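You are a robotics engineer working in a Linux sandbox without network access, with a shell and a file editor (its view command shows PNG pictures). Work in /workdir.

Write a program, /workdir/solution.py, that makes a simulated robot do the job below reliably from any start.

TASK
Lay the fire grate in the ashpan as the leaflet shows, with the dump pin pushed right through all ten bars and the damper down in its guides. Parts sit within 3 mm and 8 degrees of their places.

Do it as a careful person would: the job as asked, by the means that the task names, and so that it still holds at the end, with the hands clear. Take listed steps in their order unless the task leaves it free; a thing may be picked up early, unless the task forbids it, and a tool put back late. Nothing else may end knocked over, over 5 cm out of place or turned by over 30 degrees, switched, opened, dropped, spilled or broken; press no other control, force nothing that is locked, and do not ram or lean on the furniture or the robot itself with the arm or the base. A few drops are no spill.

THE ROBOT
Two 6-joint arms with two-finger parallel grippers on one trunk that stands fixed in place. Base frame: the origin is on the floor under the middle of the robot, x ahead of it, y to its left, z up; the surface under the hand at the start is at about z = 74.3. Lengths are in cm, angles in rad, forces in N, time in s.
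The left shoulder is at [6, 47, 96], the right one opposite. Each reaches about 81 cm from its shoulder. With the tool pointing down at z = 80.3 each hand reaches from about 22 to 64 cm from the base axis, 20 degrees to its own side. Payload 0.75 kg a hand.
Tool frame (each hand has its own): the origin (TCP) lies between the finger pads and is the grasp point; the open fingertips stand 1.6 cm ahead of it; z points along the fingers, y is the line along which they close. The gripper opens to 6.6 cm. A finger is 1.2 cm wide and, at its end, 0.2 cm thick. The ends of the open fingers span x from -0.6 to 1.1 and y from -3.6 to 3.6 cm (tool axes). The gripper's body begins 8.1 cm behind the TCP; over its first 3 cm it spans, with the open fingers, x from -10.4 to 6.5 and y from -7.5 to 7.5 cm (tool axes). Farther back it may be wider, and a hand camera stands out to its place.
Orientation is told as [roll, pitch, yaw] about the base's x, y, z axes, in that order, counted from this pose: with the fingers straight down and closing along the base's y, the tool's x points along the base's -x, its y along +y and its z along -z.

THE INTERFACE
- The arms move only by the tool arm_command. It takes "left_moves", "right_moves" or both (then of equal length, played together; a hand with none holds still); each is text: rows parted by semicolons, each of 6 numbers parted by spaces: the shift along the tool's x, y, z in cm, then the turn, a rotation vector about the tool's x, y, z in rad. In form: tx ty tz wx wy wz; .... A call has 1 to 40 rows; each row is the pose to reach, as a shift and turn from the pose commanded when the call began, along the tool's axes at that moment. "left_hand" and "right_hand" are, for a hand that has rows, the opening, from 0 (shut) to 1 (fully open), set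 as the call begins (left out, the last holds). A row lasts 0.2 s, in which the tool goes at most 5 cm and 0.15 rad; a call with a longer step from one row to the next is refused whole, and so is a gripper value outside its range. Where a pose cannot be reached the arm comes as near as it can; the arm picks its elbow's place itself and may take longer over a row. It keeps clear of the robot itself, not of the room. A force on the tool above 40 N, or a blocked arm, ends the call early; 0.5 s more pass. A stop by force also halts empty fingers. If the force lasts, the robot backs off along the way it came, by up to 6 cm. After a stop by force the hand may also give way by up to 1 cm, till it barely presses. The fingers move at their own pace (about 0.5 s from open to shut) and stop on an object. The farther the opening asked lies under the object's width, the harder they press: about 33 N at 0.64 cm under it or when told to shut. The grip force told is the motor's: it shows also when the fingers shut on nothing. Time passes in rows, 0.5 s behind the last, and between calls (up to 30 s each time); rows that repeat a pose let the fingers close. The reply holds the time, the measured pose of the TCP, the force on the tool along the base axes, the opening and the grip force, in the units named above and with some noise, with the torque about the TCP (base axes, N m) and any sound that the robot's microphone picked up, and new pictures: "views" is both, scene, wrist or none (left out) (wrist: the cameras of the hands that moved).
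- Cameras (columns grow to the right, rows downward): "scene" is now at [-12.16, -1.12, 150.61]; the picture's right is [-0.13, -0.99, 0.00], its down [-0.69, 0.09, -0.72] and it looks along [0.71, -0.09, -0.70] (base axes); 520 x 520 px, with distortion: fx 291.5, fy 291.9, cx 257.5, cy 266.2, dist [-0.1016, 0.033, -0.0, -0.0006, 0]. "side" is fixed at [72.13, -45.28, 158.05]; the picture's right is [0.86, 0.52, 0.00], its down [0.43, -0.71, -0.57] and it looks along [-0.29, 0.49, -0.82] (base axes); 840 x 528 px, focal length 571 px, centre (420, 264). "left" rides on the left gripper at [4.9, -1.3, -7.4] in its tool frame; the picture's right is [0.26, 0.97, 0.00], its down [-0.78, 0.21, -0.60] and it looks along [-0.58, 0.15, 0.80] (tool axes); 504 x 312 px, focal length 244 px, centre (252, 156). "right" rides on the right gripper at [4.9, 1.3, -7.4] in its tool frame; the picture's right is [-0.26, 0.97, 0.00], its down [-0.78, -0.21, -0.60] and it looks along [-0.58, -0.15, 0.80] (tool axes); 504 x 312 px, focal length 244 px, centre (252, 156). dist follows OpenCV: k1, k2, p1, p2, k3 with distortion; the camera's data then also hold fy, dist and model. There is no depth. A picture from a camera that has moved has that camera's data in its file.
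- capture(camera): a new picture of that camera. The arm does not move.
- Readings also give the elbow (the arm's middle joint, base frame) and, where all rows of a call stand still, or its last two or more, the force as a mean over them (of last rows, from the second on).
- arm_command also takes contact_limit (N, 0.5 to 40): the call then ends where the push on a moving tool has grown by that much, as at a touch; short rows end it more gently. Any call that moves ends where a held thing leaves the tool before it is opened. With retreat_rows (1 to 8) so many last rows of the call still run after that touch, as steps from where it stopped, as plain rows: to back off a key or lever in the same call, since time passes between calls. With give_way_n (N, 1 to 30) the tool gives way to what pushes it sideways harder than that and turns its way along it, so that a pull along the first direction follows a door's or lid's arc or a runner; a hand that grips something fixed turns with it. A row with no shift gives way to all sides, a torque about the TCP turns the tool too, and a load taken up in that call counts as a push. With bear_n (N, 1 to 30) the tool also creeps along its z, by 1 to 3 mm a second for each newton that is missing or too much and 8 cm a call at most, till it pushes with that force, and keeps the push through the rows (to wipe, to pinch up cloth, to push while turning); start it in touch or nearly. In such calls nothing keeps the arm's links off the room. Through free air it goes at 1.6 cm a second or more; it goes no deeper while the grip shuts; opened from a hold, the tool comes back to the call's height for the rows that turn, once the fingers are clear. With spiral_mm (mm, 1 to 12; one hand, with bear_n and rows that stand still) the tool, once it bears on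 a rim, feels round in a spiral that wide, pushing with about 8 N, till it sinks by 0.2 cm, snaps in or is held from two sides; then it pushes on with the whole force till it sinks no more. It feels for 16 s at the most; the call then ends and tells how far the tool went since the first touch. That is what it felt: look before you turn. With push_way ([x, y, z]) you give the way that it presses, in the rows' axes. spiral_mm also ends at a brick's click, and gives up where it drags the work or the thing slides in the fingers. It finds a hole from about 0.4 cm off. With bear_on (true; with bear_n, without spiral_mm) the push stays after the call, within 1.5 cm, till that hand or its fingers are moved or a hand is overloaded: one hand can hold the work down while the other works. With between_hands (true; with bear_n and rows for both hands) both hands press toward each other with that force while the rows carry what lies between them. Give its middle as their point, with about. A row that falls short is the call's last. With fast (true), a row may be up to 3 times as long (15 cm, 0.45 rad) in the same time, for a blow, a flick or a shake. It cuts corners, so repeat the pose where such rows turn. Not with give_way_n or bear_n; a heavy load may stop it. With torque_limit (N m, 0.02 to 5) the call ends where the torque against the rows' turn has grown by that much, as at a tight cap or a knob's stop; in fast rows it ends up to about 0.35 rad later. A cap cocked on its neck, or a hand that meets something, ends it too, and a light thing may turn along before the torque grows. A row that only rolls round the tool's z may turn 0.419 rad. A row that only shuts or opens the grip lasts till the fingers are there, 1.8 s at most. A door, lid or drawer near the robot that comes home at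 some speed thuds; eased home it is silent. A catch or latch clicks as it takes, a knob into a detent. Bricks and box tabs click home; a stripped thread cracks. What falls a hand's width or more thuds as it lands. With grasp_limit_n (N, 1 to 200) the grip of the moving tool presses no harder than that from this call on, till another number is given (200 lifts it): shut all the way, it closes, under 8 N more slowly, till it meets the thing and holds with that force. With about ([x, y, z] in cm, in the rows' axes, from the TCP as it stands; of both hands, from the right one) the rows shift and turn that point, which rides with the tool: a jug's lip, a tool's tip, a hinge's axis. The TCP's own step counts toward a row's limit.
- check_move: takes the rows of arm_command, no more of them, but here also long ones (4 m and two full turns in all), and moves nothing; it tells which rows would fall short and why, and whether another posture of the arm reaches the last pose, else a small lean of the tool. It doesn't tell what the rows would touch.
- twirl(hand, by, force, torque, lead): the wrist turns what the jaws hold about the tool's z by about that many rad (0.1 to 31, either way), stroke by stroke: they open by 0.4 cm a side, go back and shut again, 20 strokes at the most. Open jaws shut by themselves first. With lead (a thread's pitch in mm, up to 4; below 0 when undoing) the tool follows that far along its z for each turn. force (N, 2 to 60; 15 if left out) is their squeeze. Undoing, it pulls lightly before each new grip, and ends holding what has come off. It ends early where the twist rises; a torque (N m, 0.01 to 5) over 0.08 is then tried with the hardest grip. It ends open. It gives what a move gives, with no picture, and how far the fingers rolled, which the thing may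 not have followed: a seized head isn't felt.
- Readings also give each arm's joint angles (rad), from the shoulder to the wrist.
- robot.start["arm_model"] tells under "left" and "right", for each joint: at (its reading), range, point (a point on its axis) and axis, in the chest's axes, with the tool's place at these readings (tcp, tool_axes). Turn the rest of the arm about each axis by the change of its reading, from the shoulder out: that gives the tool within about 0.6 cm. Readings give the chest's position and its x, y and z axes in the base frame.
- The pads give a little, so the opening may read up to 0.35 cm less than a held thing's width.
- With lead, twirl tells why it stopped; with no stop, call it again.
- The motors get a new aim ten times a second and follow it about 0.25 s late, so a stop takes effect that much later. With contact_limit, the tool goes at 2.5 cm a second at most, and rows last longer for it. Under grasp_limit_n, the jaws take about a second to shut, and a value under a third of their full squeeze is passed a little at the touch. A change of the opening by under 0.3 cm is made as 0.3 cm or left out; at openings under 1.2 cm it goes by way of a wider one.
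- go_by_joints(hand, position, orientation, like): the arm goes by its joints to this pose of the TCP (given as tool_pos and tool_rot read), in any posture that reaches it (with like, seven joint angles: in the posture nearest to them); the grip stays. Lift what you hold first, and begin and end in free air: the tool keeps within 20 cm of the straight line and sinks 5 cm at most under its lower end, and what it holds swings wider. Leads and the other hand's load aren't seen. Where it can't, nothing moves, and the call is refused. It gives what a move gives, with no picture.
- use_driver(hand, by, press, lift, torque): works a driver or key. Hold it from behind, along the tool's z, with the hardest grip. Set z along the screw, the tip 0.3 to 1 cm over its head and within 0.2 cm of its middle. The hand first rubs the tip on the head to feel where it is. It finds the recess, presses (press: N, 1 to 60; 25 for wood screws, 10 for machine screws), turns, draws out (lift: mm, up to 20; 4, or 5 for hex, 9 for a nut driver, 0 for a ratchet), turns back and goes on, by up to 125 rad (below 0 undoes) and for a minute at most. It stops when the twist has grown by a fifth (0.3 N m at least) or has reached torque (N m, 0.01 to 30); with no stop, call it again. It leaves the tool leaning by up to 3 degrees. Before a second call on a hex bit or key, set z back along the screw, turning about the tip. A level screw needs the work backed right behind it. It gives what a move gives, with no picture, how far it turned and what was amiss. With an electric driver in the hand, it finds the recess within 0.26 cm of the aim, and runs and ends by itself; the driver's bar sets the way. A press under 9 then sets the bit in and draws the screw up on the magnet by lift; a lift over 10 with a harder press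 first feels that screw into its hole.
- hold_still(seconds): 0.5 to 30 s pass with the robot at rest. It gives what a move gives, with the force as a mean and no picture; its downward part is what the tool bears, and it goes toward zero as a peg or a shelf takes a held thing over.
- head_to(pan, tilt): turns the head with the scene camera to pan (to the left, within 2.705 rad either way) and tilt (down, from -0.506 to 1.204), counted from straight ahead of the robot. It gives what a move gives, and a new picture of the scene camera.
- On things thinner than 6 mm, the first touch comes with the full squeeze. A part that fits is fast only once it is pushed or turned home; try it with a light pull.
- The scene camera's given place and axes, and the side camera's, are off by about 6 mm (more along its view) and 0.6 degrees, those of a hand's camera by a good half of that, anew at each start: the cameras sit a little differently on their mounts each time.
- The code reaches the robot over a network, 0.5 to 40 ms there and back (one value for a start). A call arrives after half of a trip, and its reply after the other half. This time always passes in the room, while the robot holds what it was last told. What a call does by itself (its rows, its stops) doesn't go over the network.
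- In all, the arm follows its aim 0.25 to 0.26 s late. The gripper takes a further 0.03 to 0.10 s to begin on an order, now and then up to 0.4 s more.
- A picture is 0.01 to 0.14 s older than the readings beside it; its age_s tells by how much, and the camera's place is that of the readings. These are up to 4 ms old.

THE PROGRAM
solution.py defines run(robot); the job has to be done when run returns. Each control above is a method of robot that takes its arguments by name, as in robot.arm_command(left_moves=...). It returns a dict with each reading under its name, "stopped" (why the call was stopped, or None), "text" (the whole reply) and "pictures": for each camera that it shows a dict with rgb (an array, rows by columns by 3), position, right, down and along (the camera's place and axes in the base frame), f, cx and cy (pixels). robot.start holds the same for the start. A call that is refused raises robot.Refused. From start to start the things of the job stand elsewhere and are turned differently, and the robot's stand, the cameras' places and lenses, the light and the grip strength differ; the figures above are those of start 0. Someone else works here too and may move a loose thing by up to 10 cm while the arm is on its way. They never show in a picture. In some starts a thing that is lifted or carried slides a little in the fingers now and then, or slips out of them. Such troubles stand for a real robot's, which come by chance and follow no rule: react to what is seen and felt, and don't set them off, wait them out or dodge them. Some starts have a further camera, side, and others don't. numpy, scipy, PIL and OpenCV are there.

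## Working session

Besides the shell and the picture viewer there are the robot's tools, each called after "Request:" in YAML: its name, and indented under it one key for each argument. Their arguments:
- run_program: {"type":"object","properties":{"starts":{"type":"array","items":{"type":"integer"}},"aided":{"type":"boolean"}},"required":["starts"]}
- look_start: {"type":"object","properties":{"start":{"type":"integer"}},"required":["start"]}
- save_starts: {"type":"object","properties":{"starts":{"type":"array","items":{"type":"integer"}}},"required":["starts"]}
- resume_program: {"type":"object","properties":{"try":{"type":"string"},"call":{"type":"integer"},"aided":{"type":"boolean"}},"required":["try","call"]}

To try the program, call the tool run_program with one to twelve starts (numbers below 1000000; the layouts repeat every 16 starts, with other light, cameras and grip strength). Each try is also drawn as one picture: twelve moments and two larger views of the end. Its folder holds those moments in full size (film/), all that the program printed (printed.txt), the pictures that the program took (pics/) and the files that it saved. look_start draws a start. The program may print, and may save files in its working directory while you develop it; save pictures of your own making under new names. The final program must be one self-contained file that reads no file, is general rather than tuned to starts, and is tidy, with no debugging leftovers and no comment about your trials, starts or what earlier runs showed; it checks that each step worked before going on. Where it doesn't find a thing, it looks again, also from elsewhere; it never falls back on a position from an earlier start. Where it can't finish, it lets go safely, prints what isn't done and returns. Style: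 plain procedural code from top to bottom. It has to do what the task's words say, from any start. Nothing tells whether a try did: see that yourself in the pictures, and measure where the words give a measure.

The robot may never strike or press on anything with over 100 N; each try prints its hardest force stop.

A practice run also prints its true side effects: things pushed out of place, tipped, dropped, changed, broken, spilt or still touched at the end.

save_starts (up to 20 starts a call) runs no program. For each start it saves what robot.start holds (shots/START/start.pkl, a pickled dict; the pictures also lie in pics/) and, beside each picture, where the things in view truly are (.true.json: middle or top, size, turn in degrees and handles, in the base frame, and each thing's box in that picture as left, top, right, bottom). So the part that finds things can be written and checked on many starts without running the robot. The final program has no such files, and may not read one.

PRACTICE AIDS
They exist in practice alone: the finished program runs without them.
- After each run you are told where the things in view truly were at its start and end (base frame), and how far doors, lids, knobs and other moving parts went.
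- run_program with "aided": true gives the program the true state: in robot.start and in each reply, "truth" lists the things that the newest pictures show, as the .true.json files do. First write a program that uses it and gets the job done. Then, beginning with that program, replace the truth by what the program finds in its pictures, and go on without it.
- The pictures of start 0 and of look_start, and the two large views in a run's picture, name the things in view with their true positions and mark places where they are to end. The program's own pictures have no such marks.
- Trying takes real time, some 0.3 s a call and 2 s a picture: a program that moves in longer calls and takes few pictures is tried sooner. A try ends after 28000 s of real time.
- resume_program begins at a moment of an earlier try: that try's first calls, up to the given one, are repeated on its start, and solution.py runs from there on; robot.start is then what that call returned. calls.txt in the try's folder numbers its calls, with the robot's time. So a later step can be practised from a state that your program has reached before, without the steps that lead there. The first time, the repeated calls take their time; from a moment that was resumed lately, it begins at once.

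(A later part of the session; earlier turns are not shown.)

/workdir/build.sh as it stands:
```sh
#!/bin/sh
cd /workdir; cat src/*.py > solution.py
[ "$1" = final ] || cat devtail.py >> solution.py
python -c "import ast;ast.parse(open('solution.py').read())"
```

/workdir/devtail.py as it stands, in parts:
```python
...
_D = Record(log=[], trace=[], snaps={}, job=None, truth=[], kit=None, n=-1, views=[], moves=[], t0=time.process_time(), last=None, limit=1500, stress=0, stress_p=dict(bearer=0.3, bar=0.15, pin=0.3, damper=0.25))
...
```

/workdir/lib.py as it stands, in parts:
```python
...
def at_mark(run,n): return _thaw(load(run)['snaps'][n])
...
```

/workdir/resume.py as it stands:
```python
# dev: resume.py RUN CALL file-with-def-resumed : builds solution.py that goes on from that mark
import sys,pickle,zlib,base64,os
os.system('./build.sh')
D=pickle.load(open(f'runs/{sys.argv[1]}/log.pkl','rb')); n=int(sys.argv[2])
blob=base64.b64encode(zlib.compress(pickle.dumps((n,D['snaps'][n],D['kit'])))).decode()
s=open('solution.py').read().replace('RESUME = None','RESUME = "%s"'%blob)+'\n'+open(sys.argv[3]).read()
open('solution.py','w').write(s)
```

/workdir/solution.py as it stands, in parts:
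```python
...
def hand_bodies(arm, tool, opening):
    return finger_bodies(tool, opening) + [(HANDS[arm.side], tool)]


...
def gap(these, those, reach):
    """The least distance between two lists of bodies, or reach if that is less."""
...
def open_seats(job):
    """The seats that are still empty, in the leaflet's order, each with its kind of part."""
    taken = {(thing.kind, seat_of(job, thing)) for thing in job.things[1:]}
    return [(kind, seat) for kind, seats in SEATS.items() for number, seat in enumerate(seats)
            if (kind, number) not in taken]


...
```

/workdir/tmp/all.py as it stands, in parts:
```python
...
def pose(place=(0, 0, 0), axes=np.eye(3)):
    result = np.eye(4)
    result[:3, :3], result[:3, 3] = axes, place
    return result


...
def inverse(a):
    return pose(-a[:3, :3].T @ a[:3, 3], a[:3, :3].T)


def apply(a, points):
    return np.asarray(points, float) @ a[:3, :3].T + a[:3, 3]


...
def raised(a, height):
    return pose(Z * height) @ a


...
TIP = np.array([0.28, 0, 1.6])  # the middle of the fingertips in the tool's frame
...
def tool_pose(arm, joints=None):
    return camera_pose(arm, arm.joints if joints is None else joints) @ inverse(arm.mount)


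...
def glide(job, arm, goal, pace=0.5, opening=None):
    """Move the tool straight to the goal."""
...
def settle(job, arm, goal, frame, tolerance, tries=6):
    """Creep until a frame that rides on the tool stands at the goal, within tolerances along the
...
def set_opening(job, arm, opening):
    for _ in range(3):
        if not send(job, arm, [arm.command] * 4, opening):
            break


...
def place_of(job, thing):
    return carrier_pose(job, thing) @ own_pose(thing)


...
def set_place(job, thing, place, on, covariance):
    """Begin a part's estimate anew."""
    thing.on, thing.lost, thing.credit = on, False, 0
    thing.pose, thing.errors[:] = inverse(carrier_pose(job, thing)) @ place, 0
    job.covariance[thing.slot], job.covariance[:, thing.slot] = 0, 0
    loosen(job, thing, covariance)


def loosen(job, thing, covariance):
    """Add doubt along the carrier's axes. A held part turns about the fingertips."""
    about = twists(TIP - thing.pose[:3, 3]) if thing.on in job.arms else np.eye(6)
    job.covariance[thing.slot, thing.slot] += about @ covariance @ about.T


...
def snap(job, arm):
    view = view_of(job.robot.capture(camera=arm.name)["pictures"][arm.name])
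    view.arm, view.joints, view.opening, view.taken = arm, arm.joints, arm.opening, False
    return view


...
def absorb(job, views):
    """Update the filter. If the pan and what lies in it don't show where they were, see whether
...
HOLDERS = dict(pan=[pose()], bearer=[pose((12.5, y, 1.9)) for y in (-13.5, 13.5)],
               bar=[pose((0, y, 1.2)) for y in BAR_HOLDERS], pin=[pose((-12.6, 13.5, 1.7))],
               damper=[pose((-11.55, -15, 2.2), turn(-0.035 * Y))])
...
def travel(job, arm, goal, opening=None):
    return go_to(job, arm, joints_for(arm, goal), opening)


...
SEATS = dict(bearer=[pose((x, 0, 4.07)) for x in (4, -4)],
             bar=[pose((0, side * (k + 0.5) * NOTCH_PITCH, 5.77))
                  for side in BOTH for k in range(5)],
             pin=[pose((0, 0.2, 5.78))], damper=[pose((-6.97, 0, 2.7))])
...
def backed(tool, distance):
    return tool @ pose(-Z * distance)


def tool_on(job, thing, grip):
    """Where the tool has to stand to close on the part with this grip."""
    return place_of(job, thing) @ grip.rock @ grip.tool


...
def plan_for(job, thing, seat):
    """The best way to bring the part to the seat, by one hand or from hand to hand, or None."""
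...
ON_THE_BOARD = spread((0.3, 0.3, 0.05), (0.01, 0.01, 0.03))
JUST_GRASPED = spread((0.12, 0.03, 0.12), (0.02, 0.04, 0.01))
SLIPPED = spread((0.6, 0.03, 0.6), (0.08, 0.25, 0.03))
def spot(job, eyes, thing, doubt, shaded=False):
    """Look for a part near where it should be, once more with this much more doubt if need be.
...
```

```bash
cd /workdir; awk '$1>=105' runs/046_start91/trace.txt | grep -v "RESULT take_stock\|MARK take_stock\|views_round\|search/" | sed 's/\[ *\([-0-9]* *\)\{6\}\] o/o/; s/  */ /g' | cut -c1-175 | sed -n '1,22p;40,110p'
```

```text
105 FIT bearer 2 [84, 87, 90, 93, 97, 101, 105] [ 8.9 13.2 0.3] 562 1294 -0.08 [ 8.863 13.206 0.266 -2.135 -0.129 -2.183] 
105 RESULT search bearer 2 True
105 MARK rescue bearer cpu 112
107 l grasp/travel/go_to 37 tip [ 8.87 14.78 3.16] miss [-0.06 0.09 -0.29] o 4.69 t 832.6 
108 l rescue/grasp/spot LOOK 108 #57 [ 0. 0.02 -0. ] 0:100/55 2:87/178 8:100/25 9:88/54 10:94/74 11:97/46 12:100/21
109 l rescue/grasp/glide 4 tip [ 9.62 14.77 1.12] miss [0.02 0.18 0.39] o 4.69 t 834.8 
110 l rescue/grasp/spot LOOK 110 #58 [ 0.01 -0. -0.02] 0:100/26 2:82/187 8:97/41 9:97/76 10:85/67 11:63/30
111 l rescue/grasp/glide 3 tip [10.28 15.1 0.36] miss [ 0.07 -0.06 -0.05] o 4.69 t 837.0 
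112 l assemble/rescue/grasp open 0 -> 4.08 force 33.0
112 MARK lift bearer 2 cpu 114
113 l rescue/lift/glide 14 tip [10.22 15.32 7.92] miss [ 0.08 -0.22 0.45] o 4.08 t 842.3 
114 l lift/holding/spot LOOK 114 #59 [ 0. -0.02 -0. ] 2:62/330 12:95/24
114 held bearer 2 at [ 8.905 13.469 7.772 -2.107 -0.118 -2.2 ] change [-0.076 0.008 0.115 0.003 -0.036 0.001] 
114 RESULT lift bearer 2 True
114 RESULT rescue bearer True
115 l take_stock/free_arm/glide 10 tip [10.29 15.29 13.31] miss [-0.08 0.01 -0.38] o 4.08 t 845.8 
115 MARK set_down bearer 2 cpu 117
116 l carry/travel/go_to 12 tip [10.92 17.14 3.75] miss [ 0.1 -0.48 0.82] o 4.08 t 854.5 
117 l set_down/steer/glide 7 tip [11.25 16.22 1. ] miss [-0.22 0.43 -0.43] o 4.08 t 856.8 
118 l assemble/set_down/let_go open 4.83 -> 4.86 force 0.0
119 l set_down/let_go/glide 6 tip [ 9.81 15.97 4.28] miss [-0.06 0.01 -0.58] o 4.86 t 860.5 
119 RESULT set_down bearer 2 True
149 l rescue/grasp/glide 3 tip [11.45 14.43 0.61] miss [-0.14 0.14 -0.3 ] o 4.66 t 965.2 
150 l rescue/grasp/settle 1 tip [11.45 14.46 0.38] miss [-0.13 0.12 -0.08] o 4.66 t 966.4 
151 l rescue/grasp/settle 1 tip [11.41 14.52 0.33] miss [-0.08 0.1 -0.01] o 4.69 t 967.5 
152 l assemble/rescue/grasp open 0 -> 4.05 force 33.1
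152 MARK lift bearer 2 cpu 148
153 l rescue/lift/glide 14 tip [11.37 14.67 8.26] miss [ 0.04 -0.13 0.08] o 4.05 t 973.0 
154 l lift/holding/spot LOOK 154 #69 [-0.03 0.02 0.01] 2:62/374
154 held bearer 2 at [ 9.631 14.697 8.139 2.183 -0.014 2.259] change [-0.043 0.01 0.122 0.006 -0.024 0.005] 
154 RESULT lift bearer 2 True
154 RESULT rescue bearer True
155 l take_stock/free_arm/glide 10 tip [11.31 14.77 13.23] miss [ 0.04 -0.08 0.04] o 4.05 t 976.3 
155 MARK lay bearer 2 seat [-4. 0. 4.1] left -> right cost 8.5 cpu 150
155 MARK hand_over bearer 2 cpu 150
156 r hand_over/park/go_to 19 tip [-24.74 -34.9 25.22] miss [ 0.26 0.13 -0.36] o 6.56 t 983.0 
157 EVENT arm_command stopped in row 6 (left hand): the force on the tool passed its limit at 40 N (the readings are from after the stop); the commanded pose is now the measur
160 l carry/travel/go_to 36 tip [-4.25 1.65 13.37] miss [ 0.07 -0.02 -0.07] o 4.05 t 998.4 
161 l hand_over/holding/spot LOOK 161 #70 [-0. -0. 0.02] 0:88/78 1:85/56 2:70/380
161 held bearer 2 at [-4.016 3.233 12.539 0.652 -1.027 1.52 ] change [ 0.101 0.005 -0.029 0.001 -0.045 0.002] 
162 r grasp/travel/go_to 20 tip [-8.26 -2.53 15.15] miss [-0.11 0.36 0.61] o 4.66 t 1003.9 
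163 r hand_over/grasp/spot LOOK 163 #71 [-0.04 0.01 -0.01] 0:90/251 1:82/57 2:85/228 3:98/52 9:100/24 13:94/36
163 held bearer 2 at [-4.096 3.3 12.684 0.661 -1.035 1.52 ] change [ 0.006 -0.002 -0.033 -0.001 0.012 0. ] 
164 r hand_over/grasp/glide 6 tip [-7.96 0.26 13.95] miss [ 0.04 -0.07 0.1 ] o 4.66 t 1006.5 
165 r hand_over/grasp/spot LOOK 165 #72 [-0.03 -0.01 0. ] 0:90/249 1:92/28 2:84/285 9:100/38 13:96/30
165 held bearer 2 at [-4.12 3.297 12.754 0.664 -1.04 1.521] change [-0.002 -0.001 0.001 -0.001 0.005 0. ] 
166 r hand_over/grasp/glide 3 tip [-7.68 1.51 13.15] miss [ 0.01 -0.07 -0. ] o 4.66 t 1008.5 
167 r hand_over/grasp/spot LOOK 167 #73 [ 0.02 -0.01 -0.01] 0:86/195 2:82/270 9:100/40 10:84/32 13:82/34
167 held bearer 2 at [-4.126 3.286 12.805 0.666 -1.043 1.522] change [-0.004 0.001 0.004 -0. 0.003 0.001] 
168 r hand_over/grasp/glide 3 tip [-7.6 2.43 12.3 ] miss [0.15 0.09 0.06] o 4.66 t 1010.6 
169 r hand_over/grasp/settle 1 tip [-7.45 2.52 12.32] miss [ 0.02 -0.04 0.09] o 4.66 t 1011.8 
170 r lay/hand_over/grasp open 0 -> 4.08 force 32.3
171 EVENT arm_command stopped in row 2 (right hand): the held thing left the tool; the commanded pose is now the measured one None
172 l assemble/lay/hand_over open 4.67 -> 4.66 force 0.9
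173 EVENT arm_command stopped in row 9 (left hand): the force on the tool passed its limit at 40 N (the readings are from after the stop) (hand on the other arm); the commande
173 l lay/hand_over/glide 11 tip [-6.69 3.6 14.63] miss [1.24 2.84 2.5 ] o 4.62 t 1018.3 ('STOP', [])
173 RESULT hand_over bearer 2 False
173 RESULT lay bearer 2 False
174 EVENT arm_command stopped in row 4 (right hand): the force on the tool passed its limit at 40 N (the readings are from after the stop) (hand on the other arm); the command
174 r free_arm/park/go_to 22 tip [-10.05 3.05 14.08] miss [-14.45 -37.84 10.77] o 0.37 t 1019.7 ('STOP', [])
176 l take_stock/free_arm/glide 10 tip [-8.13 2.72 16.44] miss [ 0.35 -0.43 3.89] o 4.66 t 1023.4 
177 EVENT arm_command stopped in row 2 (left hand): the force on the tool passed its limit at 40 N (the readings are from after the stop) (hand on the other arm); the commande
177 l free_arm/park/go_to 26 tip [-8.54 3.1 16.42] miss [-15.87 41.86 8.53] o 4.62 t 1024.4 ('STOP', [])
178 MARK search bearer 2 cpu 153
178 l look_at/travel/go_to 26 tip [-8.51 3.05 16.43] miss [-10.09 3.79 -4.56] o 6.6 t 1025.2 ('STOP', [])
178 l look_at/travel/go_to 12 tip [-8.51 3.05 16.43] miss [ 5.99 12.09 -1.7 ] o 6.6 t 1025.2 ('STOP', [])
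178 l look_at/travel/go_to 9 tip [-8.51 3.05 16.43] miss [-5.37 12.5 -4.56] o 6.6 t 1025.2 ('STOP', [])
178 l look_at/travel/go_to 44 tip [-8.51 3.05 16.43] miss [4.83 3.85 1.66] o 6.6 t 1025.2 ('STOP', [])
178 r look_at/travel/go_to 39 tip [-10.72 3.92 15.29] miss [ 2.37 -13.53 -0.88] o 6.6 t 1025.2 ('STOP', [])
178 r look_at/travel/go_to 26 tip [-10.72 3.92 15.29] miss [-11.65 -3.46 -0.96] o 6.6 t 1025.2 ('STOP', [])
178 r look_at/travel/go_to 20 tip [-10.72 3.92 15.29] miss [ -9.27 -12.26 -1.96] o 6.6 t 1025.2 ('STOP', [])
178 r look_at/travel/go_to 13 tip [-10.72 3.92 15.29] miss [ 0.37 -5.63 2.44] o 6.6 t 1025.2 ('STOP', [])
178 r look_at/travel/go_to 46 tip [-10.72 3.92 15.29] miss [ 20.93 -14.87 -1.48] o 6.6 t 1025.2 ('STOP', [])
178 r look_at/travel/go_to 22 tip [-10.72 3.92 15.29] miss [10.88 -3.54 0.1 ] o 6.6 t 1025.2 ('STOP', [])
178 r look_at/travel/go_to 28 tip [-10.72 3.92 15.29] miss [ 9.26 -12.06 -3.81] o 6.6 t 1025.2 ('STOP', [])
178 r look_at/travel/go_to 23 tip [-10.72 3.92 15.29] miss [17.12 -4.96 2.37] o 6.6 t 1025.2 ('STOP', [])
178 l look_at/travel/go_to 26 tip [-8.51 3.05 16.43] miss [-13.43 16.91 -2.7 ] o 6.6 t 1025.2 ('STOP', [])
178 l look_at/travel/go_to 13 tip [-8.51 3.05 16.43] miss [-1.81 28.9 -2.66] o 6.6 t 1025.2 ('STOP', [])
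178 l look_at/travel/go_to 14 tip [-8.51 3.05 16.43] miss [-11.52 26.59 -3.51] o 6.6 t 1025.2 ('STOP', [])
178 l look_at/travel/go_to 33 tip [-8.51 3.05 16.43] miss [-1.61 17.34 0.66] o 6.6 t 1025.2 ('STOP', [])
178 l look_at/travel/go_to 31 tip [-8.51 3.05 16.43] miss [ 8.44 14.4 -2.7 ] o 6.6 t 1025.2 ('STOP', [])
178 l look_at/travel/go_to 16 tip [-8.51 3.05 16.43] miss [15.47 28.89 -2.7 ] o 6.6 t 1025.2 ('STOP', [])
178 l look_at/travel/go_to 17 tip [-8.51 3.05 16.43] miss [ 7.77 24.25 -3.51] o 6.6 t 1025.2 ('STOP', [])
178 l look_at/travel/go_to 43 tip [-8.51 3.05 16.43] miss [18.58 21.18 0.66] o 6.6 t 1025.2 ('STOP', [])
178 r look_at/travel/go_to 35 tip [-10.72 3.92 15.29] miss [ -0.24 -36.15 -0.88] o 6.6 t 1025.2 ('STOP', [])
178 r look_at/travel/go_to 20 tip [-10.72 3.92 15.29] miss [-10.66 -21.7 -0.88] o 6.6 t 1025.2 ('STOP', [])
178 r look_at/travel/go_to 16 tip [-10.72 3.92 15.29] miss [-11.16 -31.91 -1.96] o 6.6 t 1025.2 ('STOP', [])
178 r look_at/travel/go_to 20 tip [-10.72 3.92 15.29] miss [ 0.43 -24.27 2.44] o 6.6 t 1025.2 ('STOP', [])
178 r look_at/travel/go_to 35 tip [-10.72 3.92 15.29] miss [ 18.07 -36.07 -0.88] o 6.6 t 1025.2 ('STOP', [])
178 r look_at/travel/go_to 21 tip [-10.72 3.92 15.29] miss [ 11.75 -19.42 -0.88] o 6.6 t 1025.2 ('STOP', [])
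178 r look_at/travel/go_to 22 tip [-10.72 3.92 15.29] miss [ 7.51 -31.07 -3.81] o 6.6 t 1025.2 ('STOP', [])
178 r look_at/travel/go_to 21 tip [-10.72 3.92 15.29] miss [ 20.87 -28. 2.44] o 6.6 t 1025.2 ('STOP', [])
178 RESULT search bearer 2 False
```

```bash
cd /workdir; cat > st1.py <<'E'
from lib import *
import re,os
rows=[]
for d in sorted(glob.glob('runs/03[89]_*')+glob.glob('runs/04[0-46]_*')+glob.glob('runs/029_*')):
    run=d[5:]
    if not os.path.exists(d+'/trace.txt'): continue
    L=open(d+'/trace.txt').read().split('\n')
    for i,l in enumerate(L):
        m=re.match(r'(\d+) MARK lift bearer (\d)',l)
        if not m: continue
        job=at_mark(run,int(m[1])); t=job.things[int(m[2])]; g=t.on.grip; tip=apply(g.tool,TIP)
        ch=[]; ev=''
        for k in L[i+1:]:
            if 'MARK take_stock' in k: break
            if 'held bearer' in k: ch.append(np.array(k.split('change [')[1].split(']')[0].split(),float))
            if 'left the tool' in k: ev='DROP'
        tot=np.sum(ch[:2],0) if ch else np.zeros(6)
        rows.append((g.width,round(np.degrees(np.arcsin(abs(g.tool[0,2])))),round(np.degrees(np.arcsin(abs(g.tool[1,2])))),round(abs(tip[1]),1),round(tip[2],2),run,tot,ev))
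import itertools
for key,G in itertools.groupby(sorted(rows,key=lambda r:r[:5]),key=lambda r:r[:5]):
    G=list(G); T=np.array([r[6] for r in G])
    print(key,len(G),'dz mean %.2f max %.2f'%(T[:,2].mean(),T[:,2].max()),'|dx| max %.2f'%np.abs(T[:,0]).max(),'|ry| max %.2f'%np.abs(T[:,4]).max(),[r[5] for r in G if r[7]])
E
python st1.py
```

```text
(0.6, 0, 20, np.float64(0.0), np.float64(-0.5)) 14 dz mean -0.05 max 0.00 |dx| max 0.10 |ry| max 0.01 []
(0.6, 0, 20, np.float64(1.7), np.float64(-0.5)) 7 dz mean 0.03 max 0.31 |dx| max 0.14 |ry| max 0.07 []
(0.6, 0, 30, np.float64(0.0), np.float64(-0.5)) 1 dz mean 0.01 max 0.01 |dx| max 0.01 |ry| max 0.00 []
(0.6, 0, 30, np.float64(1.7), np.float64(-0.5)) 23 dz mean -0.01 max 0.21 |dx| max 0.18 |ry| max 0.07 []
(4.02, 30, 0, np.float64(0.0), np.float64(0.9)) 1 dz mean 0.08 max 0.08 |dx| max 0.10 |ry| max 0.07 []
(4.02, 30, 0, np.float64(1.7), np.float64(0.9)) 21 dz mean 0.27 max 0.53 |dx| max 0.25 |ry| max 0.12 ['039_start70']
(4.02, 38, 0, np.float64(1.7), np.float64(1.05)) 2 dz mean 0.08 max 0.11 |dx| max 0.05 |ry| max 0.02 []
(4.02, 38, 0, np.float64(3.3), np.float64(1.05)) 7 dz mean 0.23 max 0.39 |dx| max 0.20 |ry| max 0.07 []
(4.02, 45, 0, np.float64(1.7), np.float64(1.05)) 3 dz mean 0.25 max 0.32 |dx| max 0.13 |ry| max 0.13 []
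(4.02, 45, 0, np.float64(3.3), np.float64(1.05)) 3 dz mean 0.27 max 0.53 |dx| max 0.41 |ry| max 0.07 []
(4.02, 60, 0, np.float64(0.0), np.float64(1.7)) 1 dz mean 0.12 max 0.12 |dx| max 0.04 |ry| max 0.02 []
(4.02, 60, 0, np.float64(1.7), np.float64(1.7)) 1 dz mean 0.12 max 0.12 |dx| max 0.08 |ry| max 0.04 []
(4.02, 60, 0, np.float64(3.3), np.float64(1.7)) 1 dz mean 0.00 max 0.00 |dx| max 0.00 |ry| max 0.00 []
```

```bash
cd /workdir; cat > tmp/r1.py <<'E'
def resumed(job):
    _D.limit = _D.n + 200
    thing = job.things[2]; plan = plan_for(job, thing, SEATS['bearer'][1]); arm, grip = plan.pick.arm, plan.pick.grip
    print(grip.tool[:3, 2], apply(grip.tool, TIP))
    def rel(tag):
        loosen(job, thing, SLIPPED if thing.on else ON_THE_BOARD); absorb(job, [snap(job, arm)])
        h = inverse(place_of(job, thing)) @ tool_pose(arm)
        print('  ', tag, 'tip', apply(h, TIP).round(2), 'lean', round(np.degrees(np.arcsin(h[0, 2])), 1), 'o', arm.opening, 'F', np.round(_D.last[arm.name + '_wrist_force']))
    travel(job, arm, backed(tool_on(job, thing, grip), 3), grip.opening)
    for sink in (0, 0.35, 0, 0.35, 0.6):
        print('sink', sink)
        for back in (1.4, 0):
            spot(job, [arm], thing, ON_THE_BOARD, True); goal = backed(tool_on(job, thing, grip), back)
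            glide(job, arm, goal); settle(job, arm, goal @ pose(TIP), pose(TIP), (0.12 + 0.1 * back, 0.12, 0.12 + 0.2 * back, 0.03, 0.05, 0.02))
        if sink:
            set_opening(job, arm, grip.width + 0.3); glide(job, arm, raised(tool_pose(arm), -sink))
        rel('open')
        set_opening(job, arm, 0); arm.grip = grip; set_place(job, thing, place_of(job, thing), arm, JUST_GRASPED); rel('shut')
        low = tool_pose(arm); glide(job, arm, raised(low, 1.0)); rel('up')
        job.robot.hold_still(seconds=6); rel('later')
        glide(job, arm, raised(low, 0.25))
        set_opening(job, arm, grip.opening); set_place(job, thing, HOLDERS['bearer'][1], None, ON_THE_BOARD); glide(job, arm, backed(tool_pose(arm), 3))
E
python resume.py 044_start91 68 tmp/r1.py
```

```text
(no output)
```

Request:
resume_program:
  try: "044_start91"
  call: 69

```text
start 91: the program ran to its end; ended at 170 s after 10 calls; force stops 0; side effects: none; picture: runs/047_start91/film.png
truly, at the start (base frame, cm): notched bearer middle [63.5, 8.5, 77.4], turned -90.0 degrees; notched bearer middle [63.5, -18.5, 77.4], turned -90.0 degrees; fire bar middle [51.0, 7.8, 76.7], turned -90.0 degrees; fire bar middle [51.0, 10.7, 76.7], turned -90.0 degrees; fire bar middle [51.0, 13.6, 76.7], turned -90.0 degrees; fire bar middle [51.0, 16.5, 76.7], turned -90.0 degrees; fire bar middle [51.0, 19.4, 76.7], turned -90.0 degrees; fire bar middle [51.0, -17.8, 76.7], turned -90.0 degrees; fire bar middle [51.0, -20.7, 76.7], turned -90.0 degrees; fire bar middle [51.0, -23.6, 76.7], turned -90.0 degrees; fire bar middle [51.0, -26.5, 76.7], turned -90.0 degrees; fire bar middle [51.0, -29.4, 76.7], turned -90.0 degrees; damper middle [34.8, -12.5, 75.4], turned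 -79.0 degrees; dump pin middle [38.4, 8.5, 77.2], turned 0.0 degrees; grease cup middle [37.5, 26.5, 75.8], turned -90.0 degrees; safety valve middle [45.5, 26.5, 76.9], turned -90.0 degrees
truly, at the end (base frame, cm): notched bearer middle [63.5, 8.5, 77.4], turned -90.0 degrees; notched bearer middle [55.0, -5.0, 79.6], turned -90.0 degrees; fire bar middle [51.0, 7.8, 76.7], turned -90.0 degrees; fire bar middle [51.0, 10.7, 76.7], turned -90.0 degrees; fire bar middle [51.0, 13.6, 76.7], turned -90.0 degrees; fire bar middle [51.0, 16.5, 76.7], turned -90.0 degrees; fire bar middle [51.0, 19.4, 76.7], turned -90.0 degrees; fire bar middle [51.0, -17.8, 76.7], turned -90.0 degrees; fire bar middle [51.0, -20.7, 76.7], turned -90.0 degrees; fire bar middle [51.0, -23.6, 76.7], turned -90.0 degrees; fire bar middle [51.0, -26.5, 76.7], turned -90.0 degrees; fire bar middle [51.0, -29.4, 76.7], turned -90.0 degrees; damper middle [34.9, -12.5, 75.4], turned -79.0 degrees; dump pin middle [38.4, 8.5, 77.2], turned 0.0 degrees; ashpan middle [50.7, -5.0, 79.0], turned -90.0 degrees; grate kit board middle [51.0, -5.0, 75.9], turned -90.0 degrees
[ 0.616  0.    -0.788] [0.   3.32 1.05]
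sink 0
Traceback (most recent call last):
  File "solution.py", line 2512, in run
    kit = _D.kit; w = _wrap(robot); _D.kit = kit; _D.job = _thaw(state, w); _D.last = robot.start; resumed(_D.job)
                                                                                                   ~~~~~~~^^^^^^^^
  File "solution.py", line 2538, in resumed
    rel('open')
    ~~~^^^^^^^^
  File "solution.py", line 2529, in rel
    print('  ', tag, 'tip', apply(h, TIP).round(2), 'lean', round(np.degrees(np.arcsin(h[0, 2])), 1), 'o', arm.opening, 'F', np.round(_D.last[arm.name + '_wrist_force']))
                                                                                                                                      ~~~~~~~^^^^^^^^^^^^^^^^^^^^^^^^^^^
KeyError: 'left_wrist_force'

calls 78 cpu 2 t None
```

```bash
cd /workdir; sed -i "s/, 'F', np.round(_D.last\[arm.name + '_wrist_force'\]))/)/" tmp/r1.py; python resume.py 044_start91 68 tmp/r1.py
```

```text
(no output)
```

Request:
resume_program:
  try: "044_start91"
  call: 69

```text
start 91: the program ran to its end; ended at 278 s after 81 calls; force stops 0; side effects: none; picture: runs/048_start91/film.png
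truly, at the start (base frame, cm): notched bearer middle [63.5, 8.5, 77.4], turned -90.0 degrees; notched bearer middle [63.5, -18.5, 77.4], turned -90.0 degrees; fire bar middle [51.0, 7.8, 76.7], turned -90.0 degrees; fire bar middle [51.0, 10.7, 76.7], turned -90.0 degrees; fire bar middle [51.0, 13.6, 76.7], turned -90.0 degrees; fire bar middle [51.0, 16.5, 76.7], turned -90.0 degrees; fire bar middle [51.0, 19.4, 76.7], turned -90.0 degrees; fire bar middle [51.0, -17.8, 76.7], turned -90.0 degrees; fire bar middle [51.0, -20.7, 76.7], turned -90.0 degrees; fire bar middle [51.0, -23.6, 76.7], turned -90.0 degrees; fire bar middle [51.0, -26.5, 76.7], turned -90.0 degrees; fire bar middle [51.0, -29.4, 76.7], turned -90.0 degrees; damper middle [34.8, -12.5, 75.4], turned -79.0 degrees; dump pin middle [38.4, 8.5, 77.2], turned 0.0 degrees; grease cup middle [37.5, 26.5, 75.8], turned -90.0 degrees; safety valve middle [45.5, 26.5, 76.9], turned -90.0 degrees
truly, at the end (base frame, cm): notched bearer middle [63.6, 8.5, 77.4], turned -90.0 degrees; notched bearer middle [55.0, -5.0, 79.6], turned -90.0 degrees; fire bar middle [51.0, 7.8, 76.7], turned -90.0 degrees; fire bar middle [51.0, 10.7, 76.7], turned -90.0 degrees; fire bar middle [51.0, 13.6, 76.7], turned -90.0 degrees; fire bar middle [51.0, 16.5, 76.7], turned -90.0 degrees; fire bar middle [51.0, 19.4, 76.7], turned -90.0 degrees; fire bar middle [51.0, -17.8, 76.7], turned -90.0 degrees; fire bar middle [51.0, -20.7, 76.7], turned -90.0 degrees; fire bar middle [51.0, -23.6, 76.7], turned -90.0 degrees; fire bar middle [51.0, -26.5, 76.7], turned -90.0 degrees; fire bar middle [51.0, -29.4, 76.7], turned -90.0 degrees; damper middle [34.9, -12.5, 75.4], turned -79.0 degrees; dump pin middle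 [38.4, 8.5, 77.2], turned 0.0 degrees; ashpan middle [50.7, -5.0, 79.0], turned -90.0 degrees; grate kit board middle [51.0, -5.0, 75.9], turned -90.0 degrees
[ 0.616  0.    -0.788] [0.   3.32 1.05]
sink 0
   open tip [0.06 3.33 0.95] lean 37.9 o 4.69
   shut tip [0.12 3.36 1.03] lean 38.2 o 4.08
   up tip [0.19 3.35 1.42] lean 37.1 o 4.05
   later tip [0.2  3.34 1.42] lean 36.6 o 4.05
sink 0.35
   open tip [0.05 3.28 0.81] lean 38.0 o 4.35
   shut tip [0.21 3.31 1.02] lean 38.1 o 4.11
   up tip [0.23 3.33 1.44] lean 36.9 o 4.05
   later tip [0.24 3.34 1.44] lean 37.0 o 4.05
sink 0
   open tip [0.02 3.25 1.02] lean 37.8 o 4.66
   shut tip [0.2  3.32 1.22] lean 38.5 o 4.08
   up tip [0.24 3.33 1.42] lean 37.5 o 4.05
   later tip [0.24 3.33 1.42] lean 37.0 o 4.05
sink 0.35
   open tip [0.03 3.28 0.78] lean 37.9 o 4.35
   shut tip [0.25 3.29 0.93] lean 37.2 o 4.11
   up tip [0.17 3.31 1.63] lean 37.0 o 4.05
   later tip [0.16 3.33 1.64] lean 37.4 o 4.05
sink 0.6
   open tip [0.06 3.29 0.77] lean 38.9 o 4.32
   shut tip [0.08 3.29 0.89] lean 41.4 o 4.11
   up tip [0.35 3.32 0.94] lean 30.6 o 4.11
   later tip [0.37 3.33 0.94] lean 30.8 o 4.11
calls 149 cpu 15 t 278.3
```

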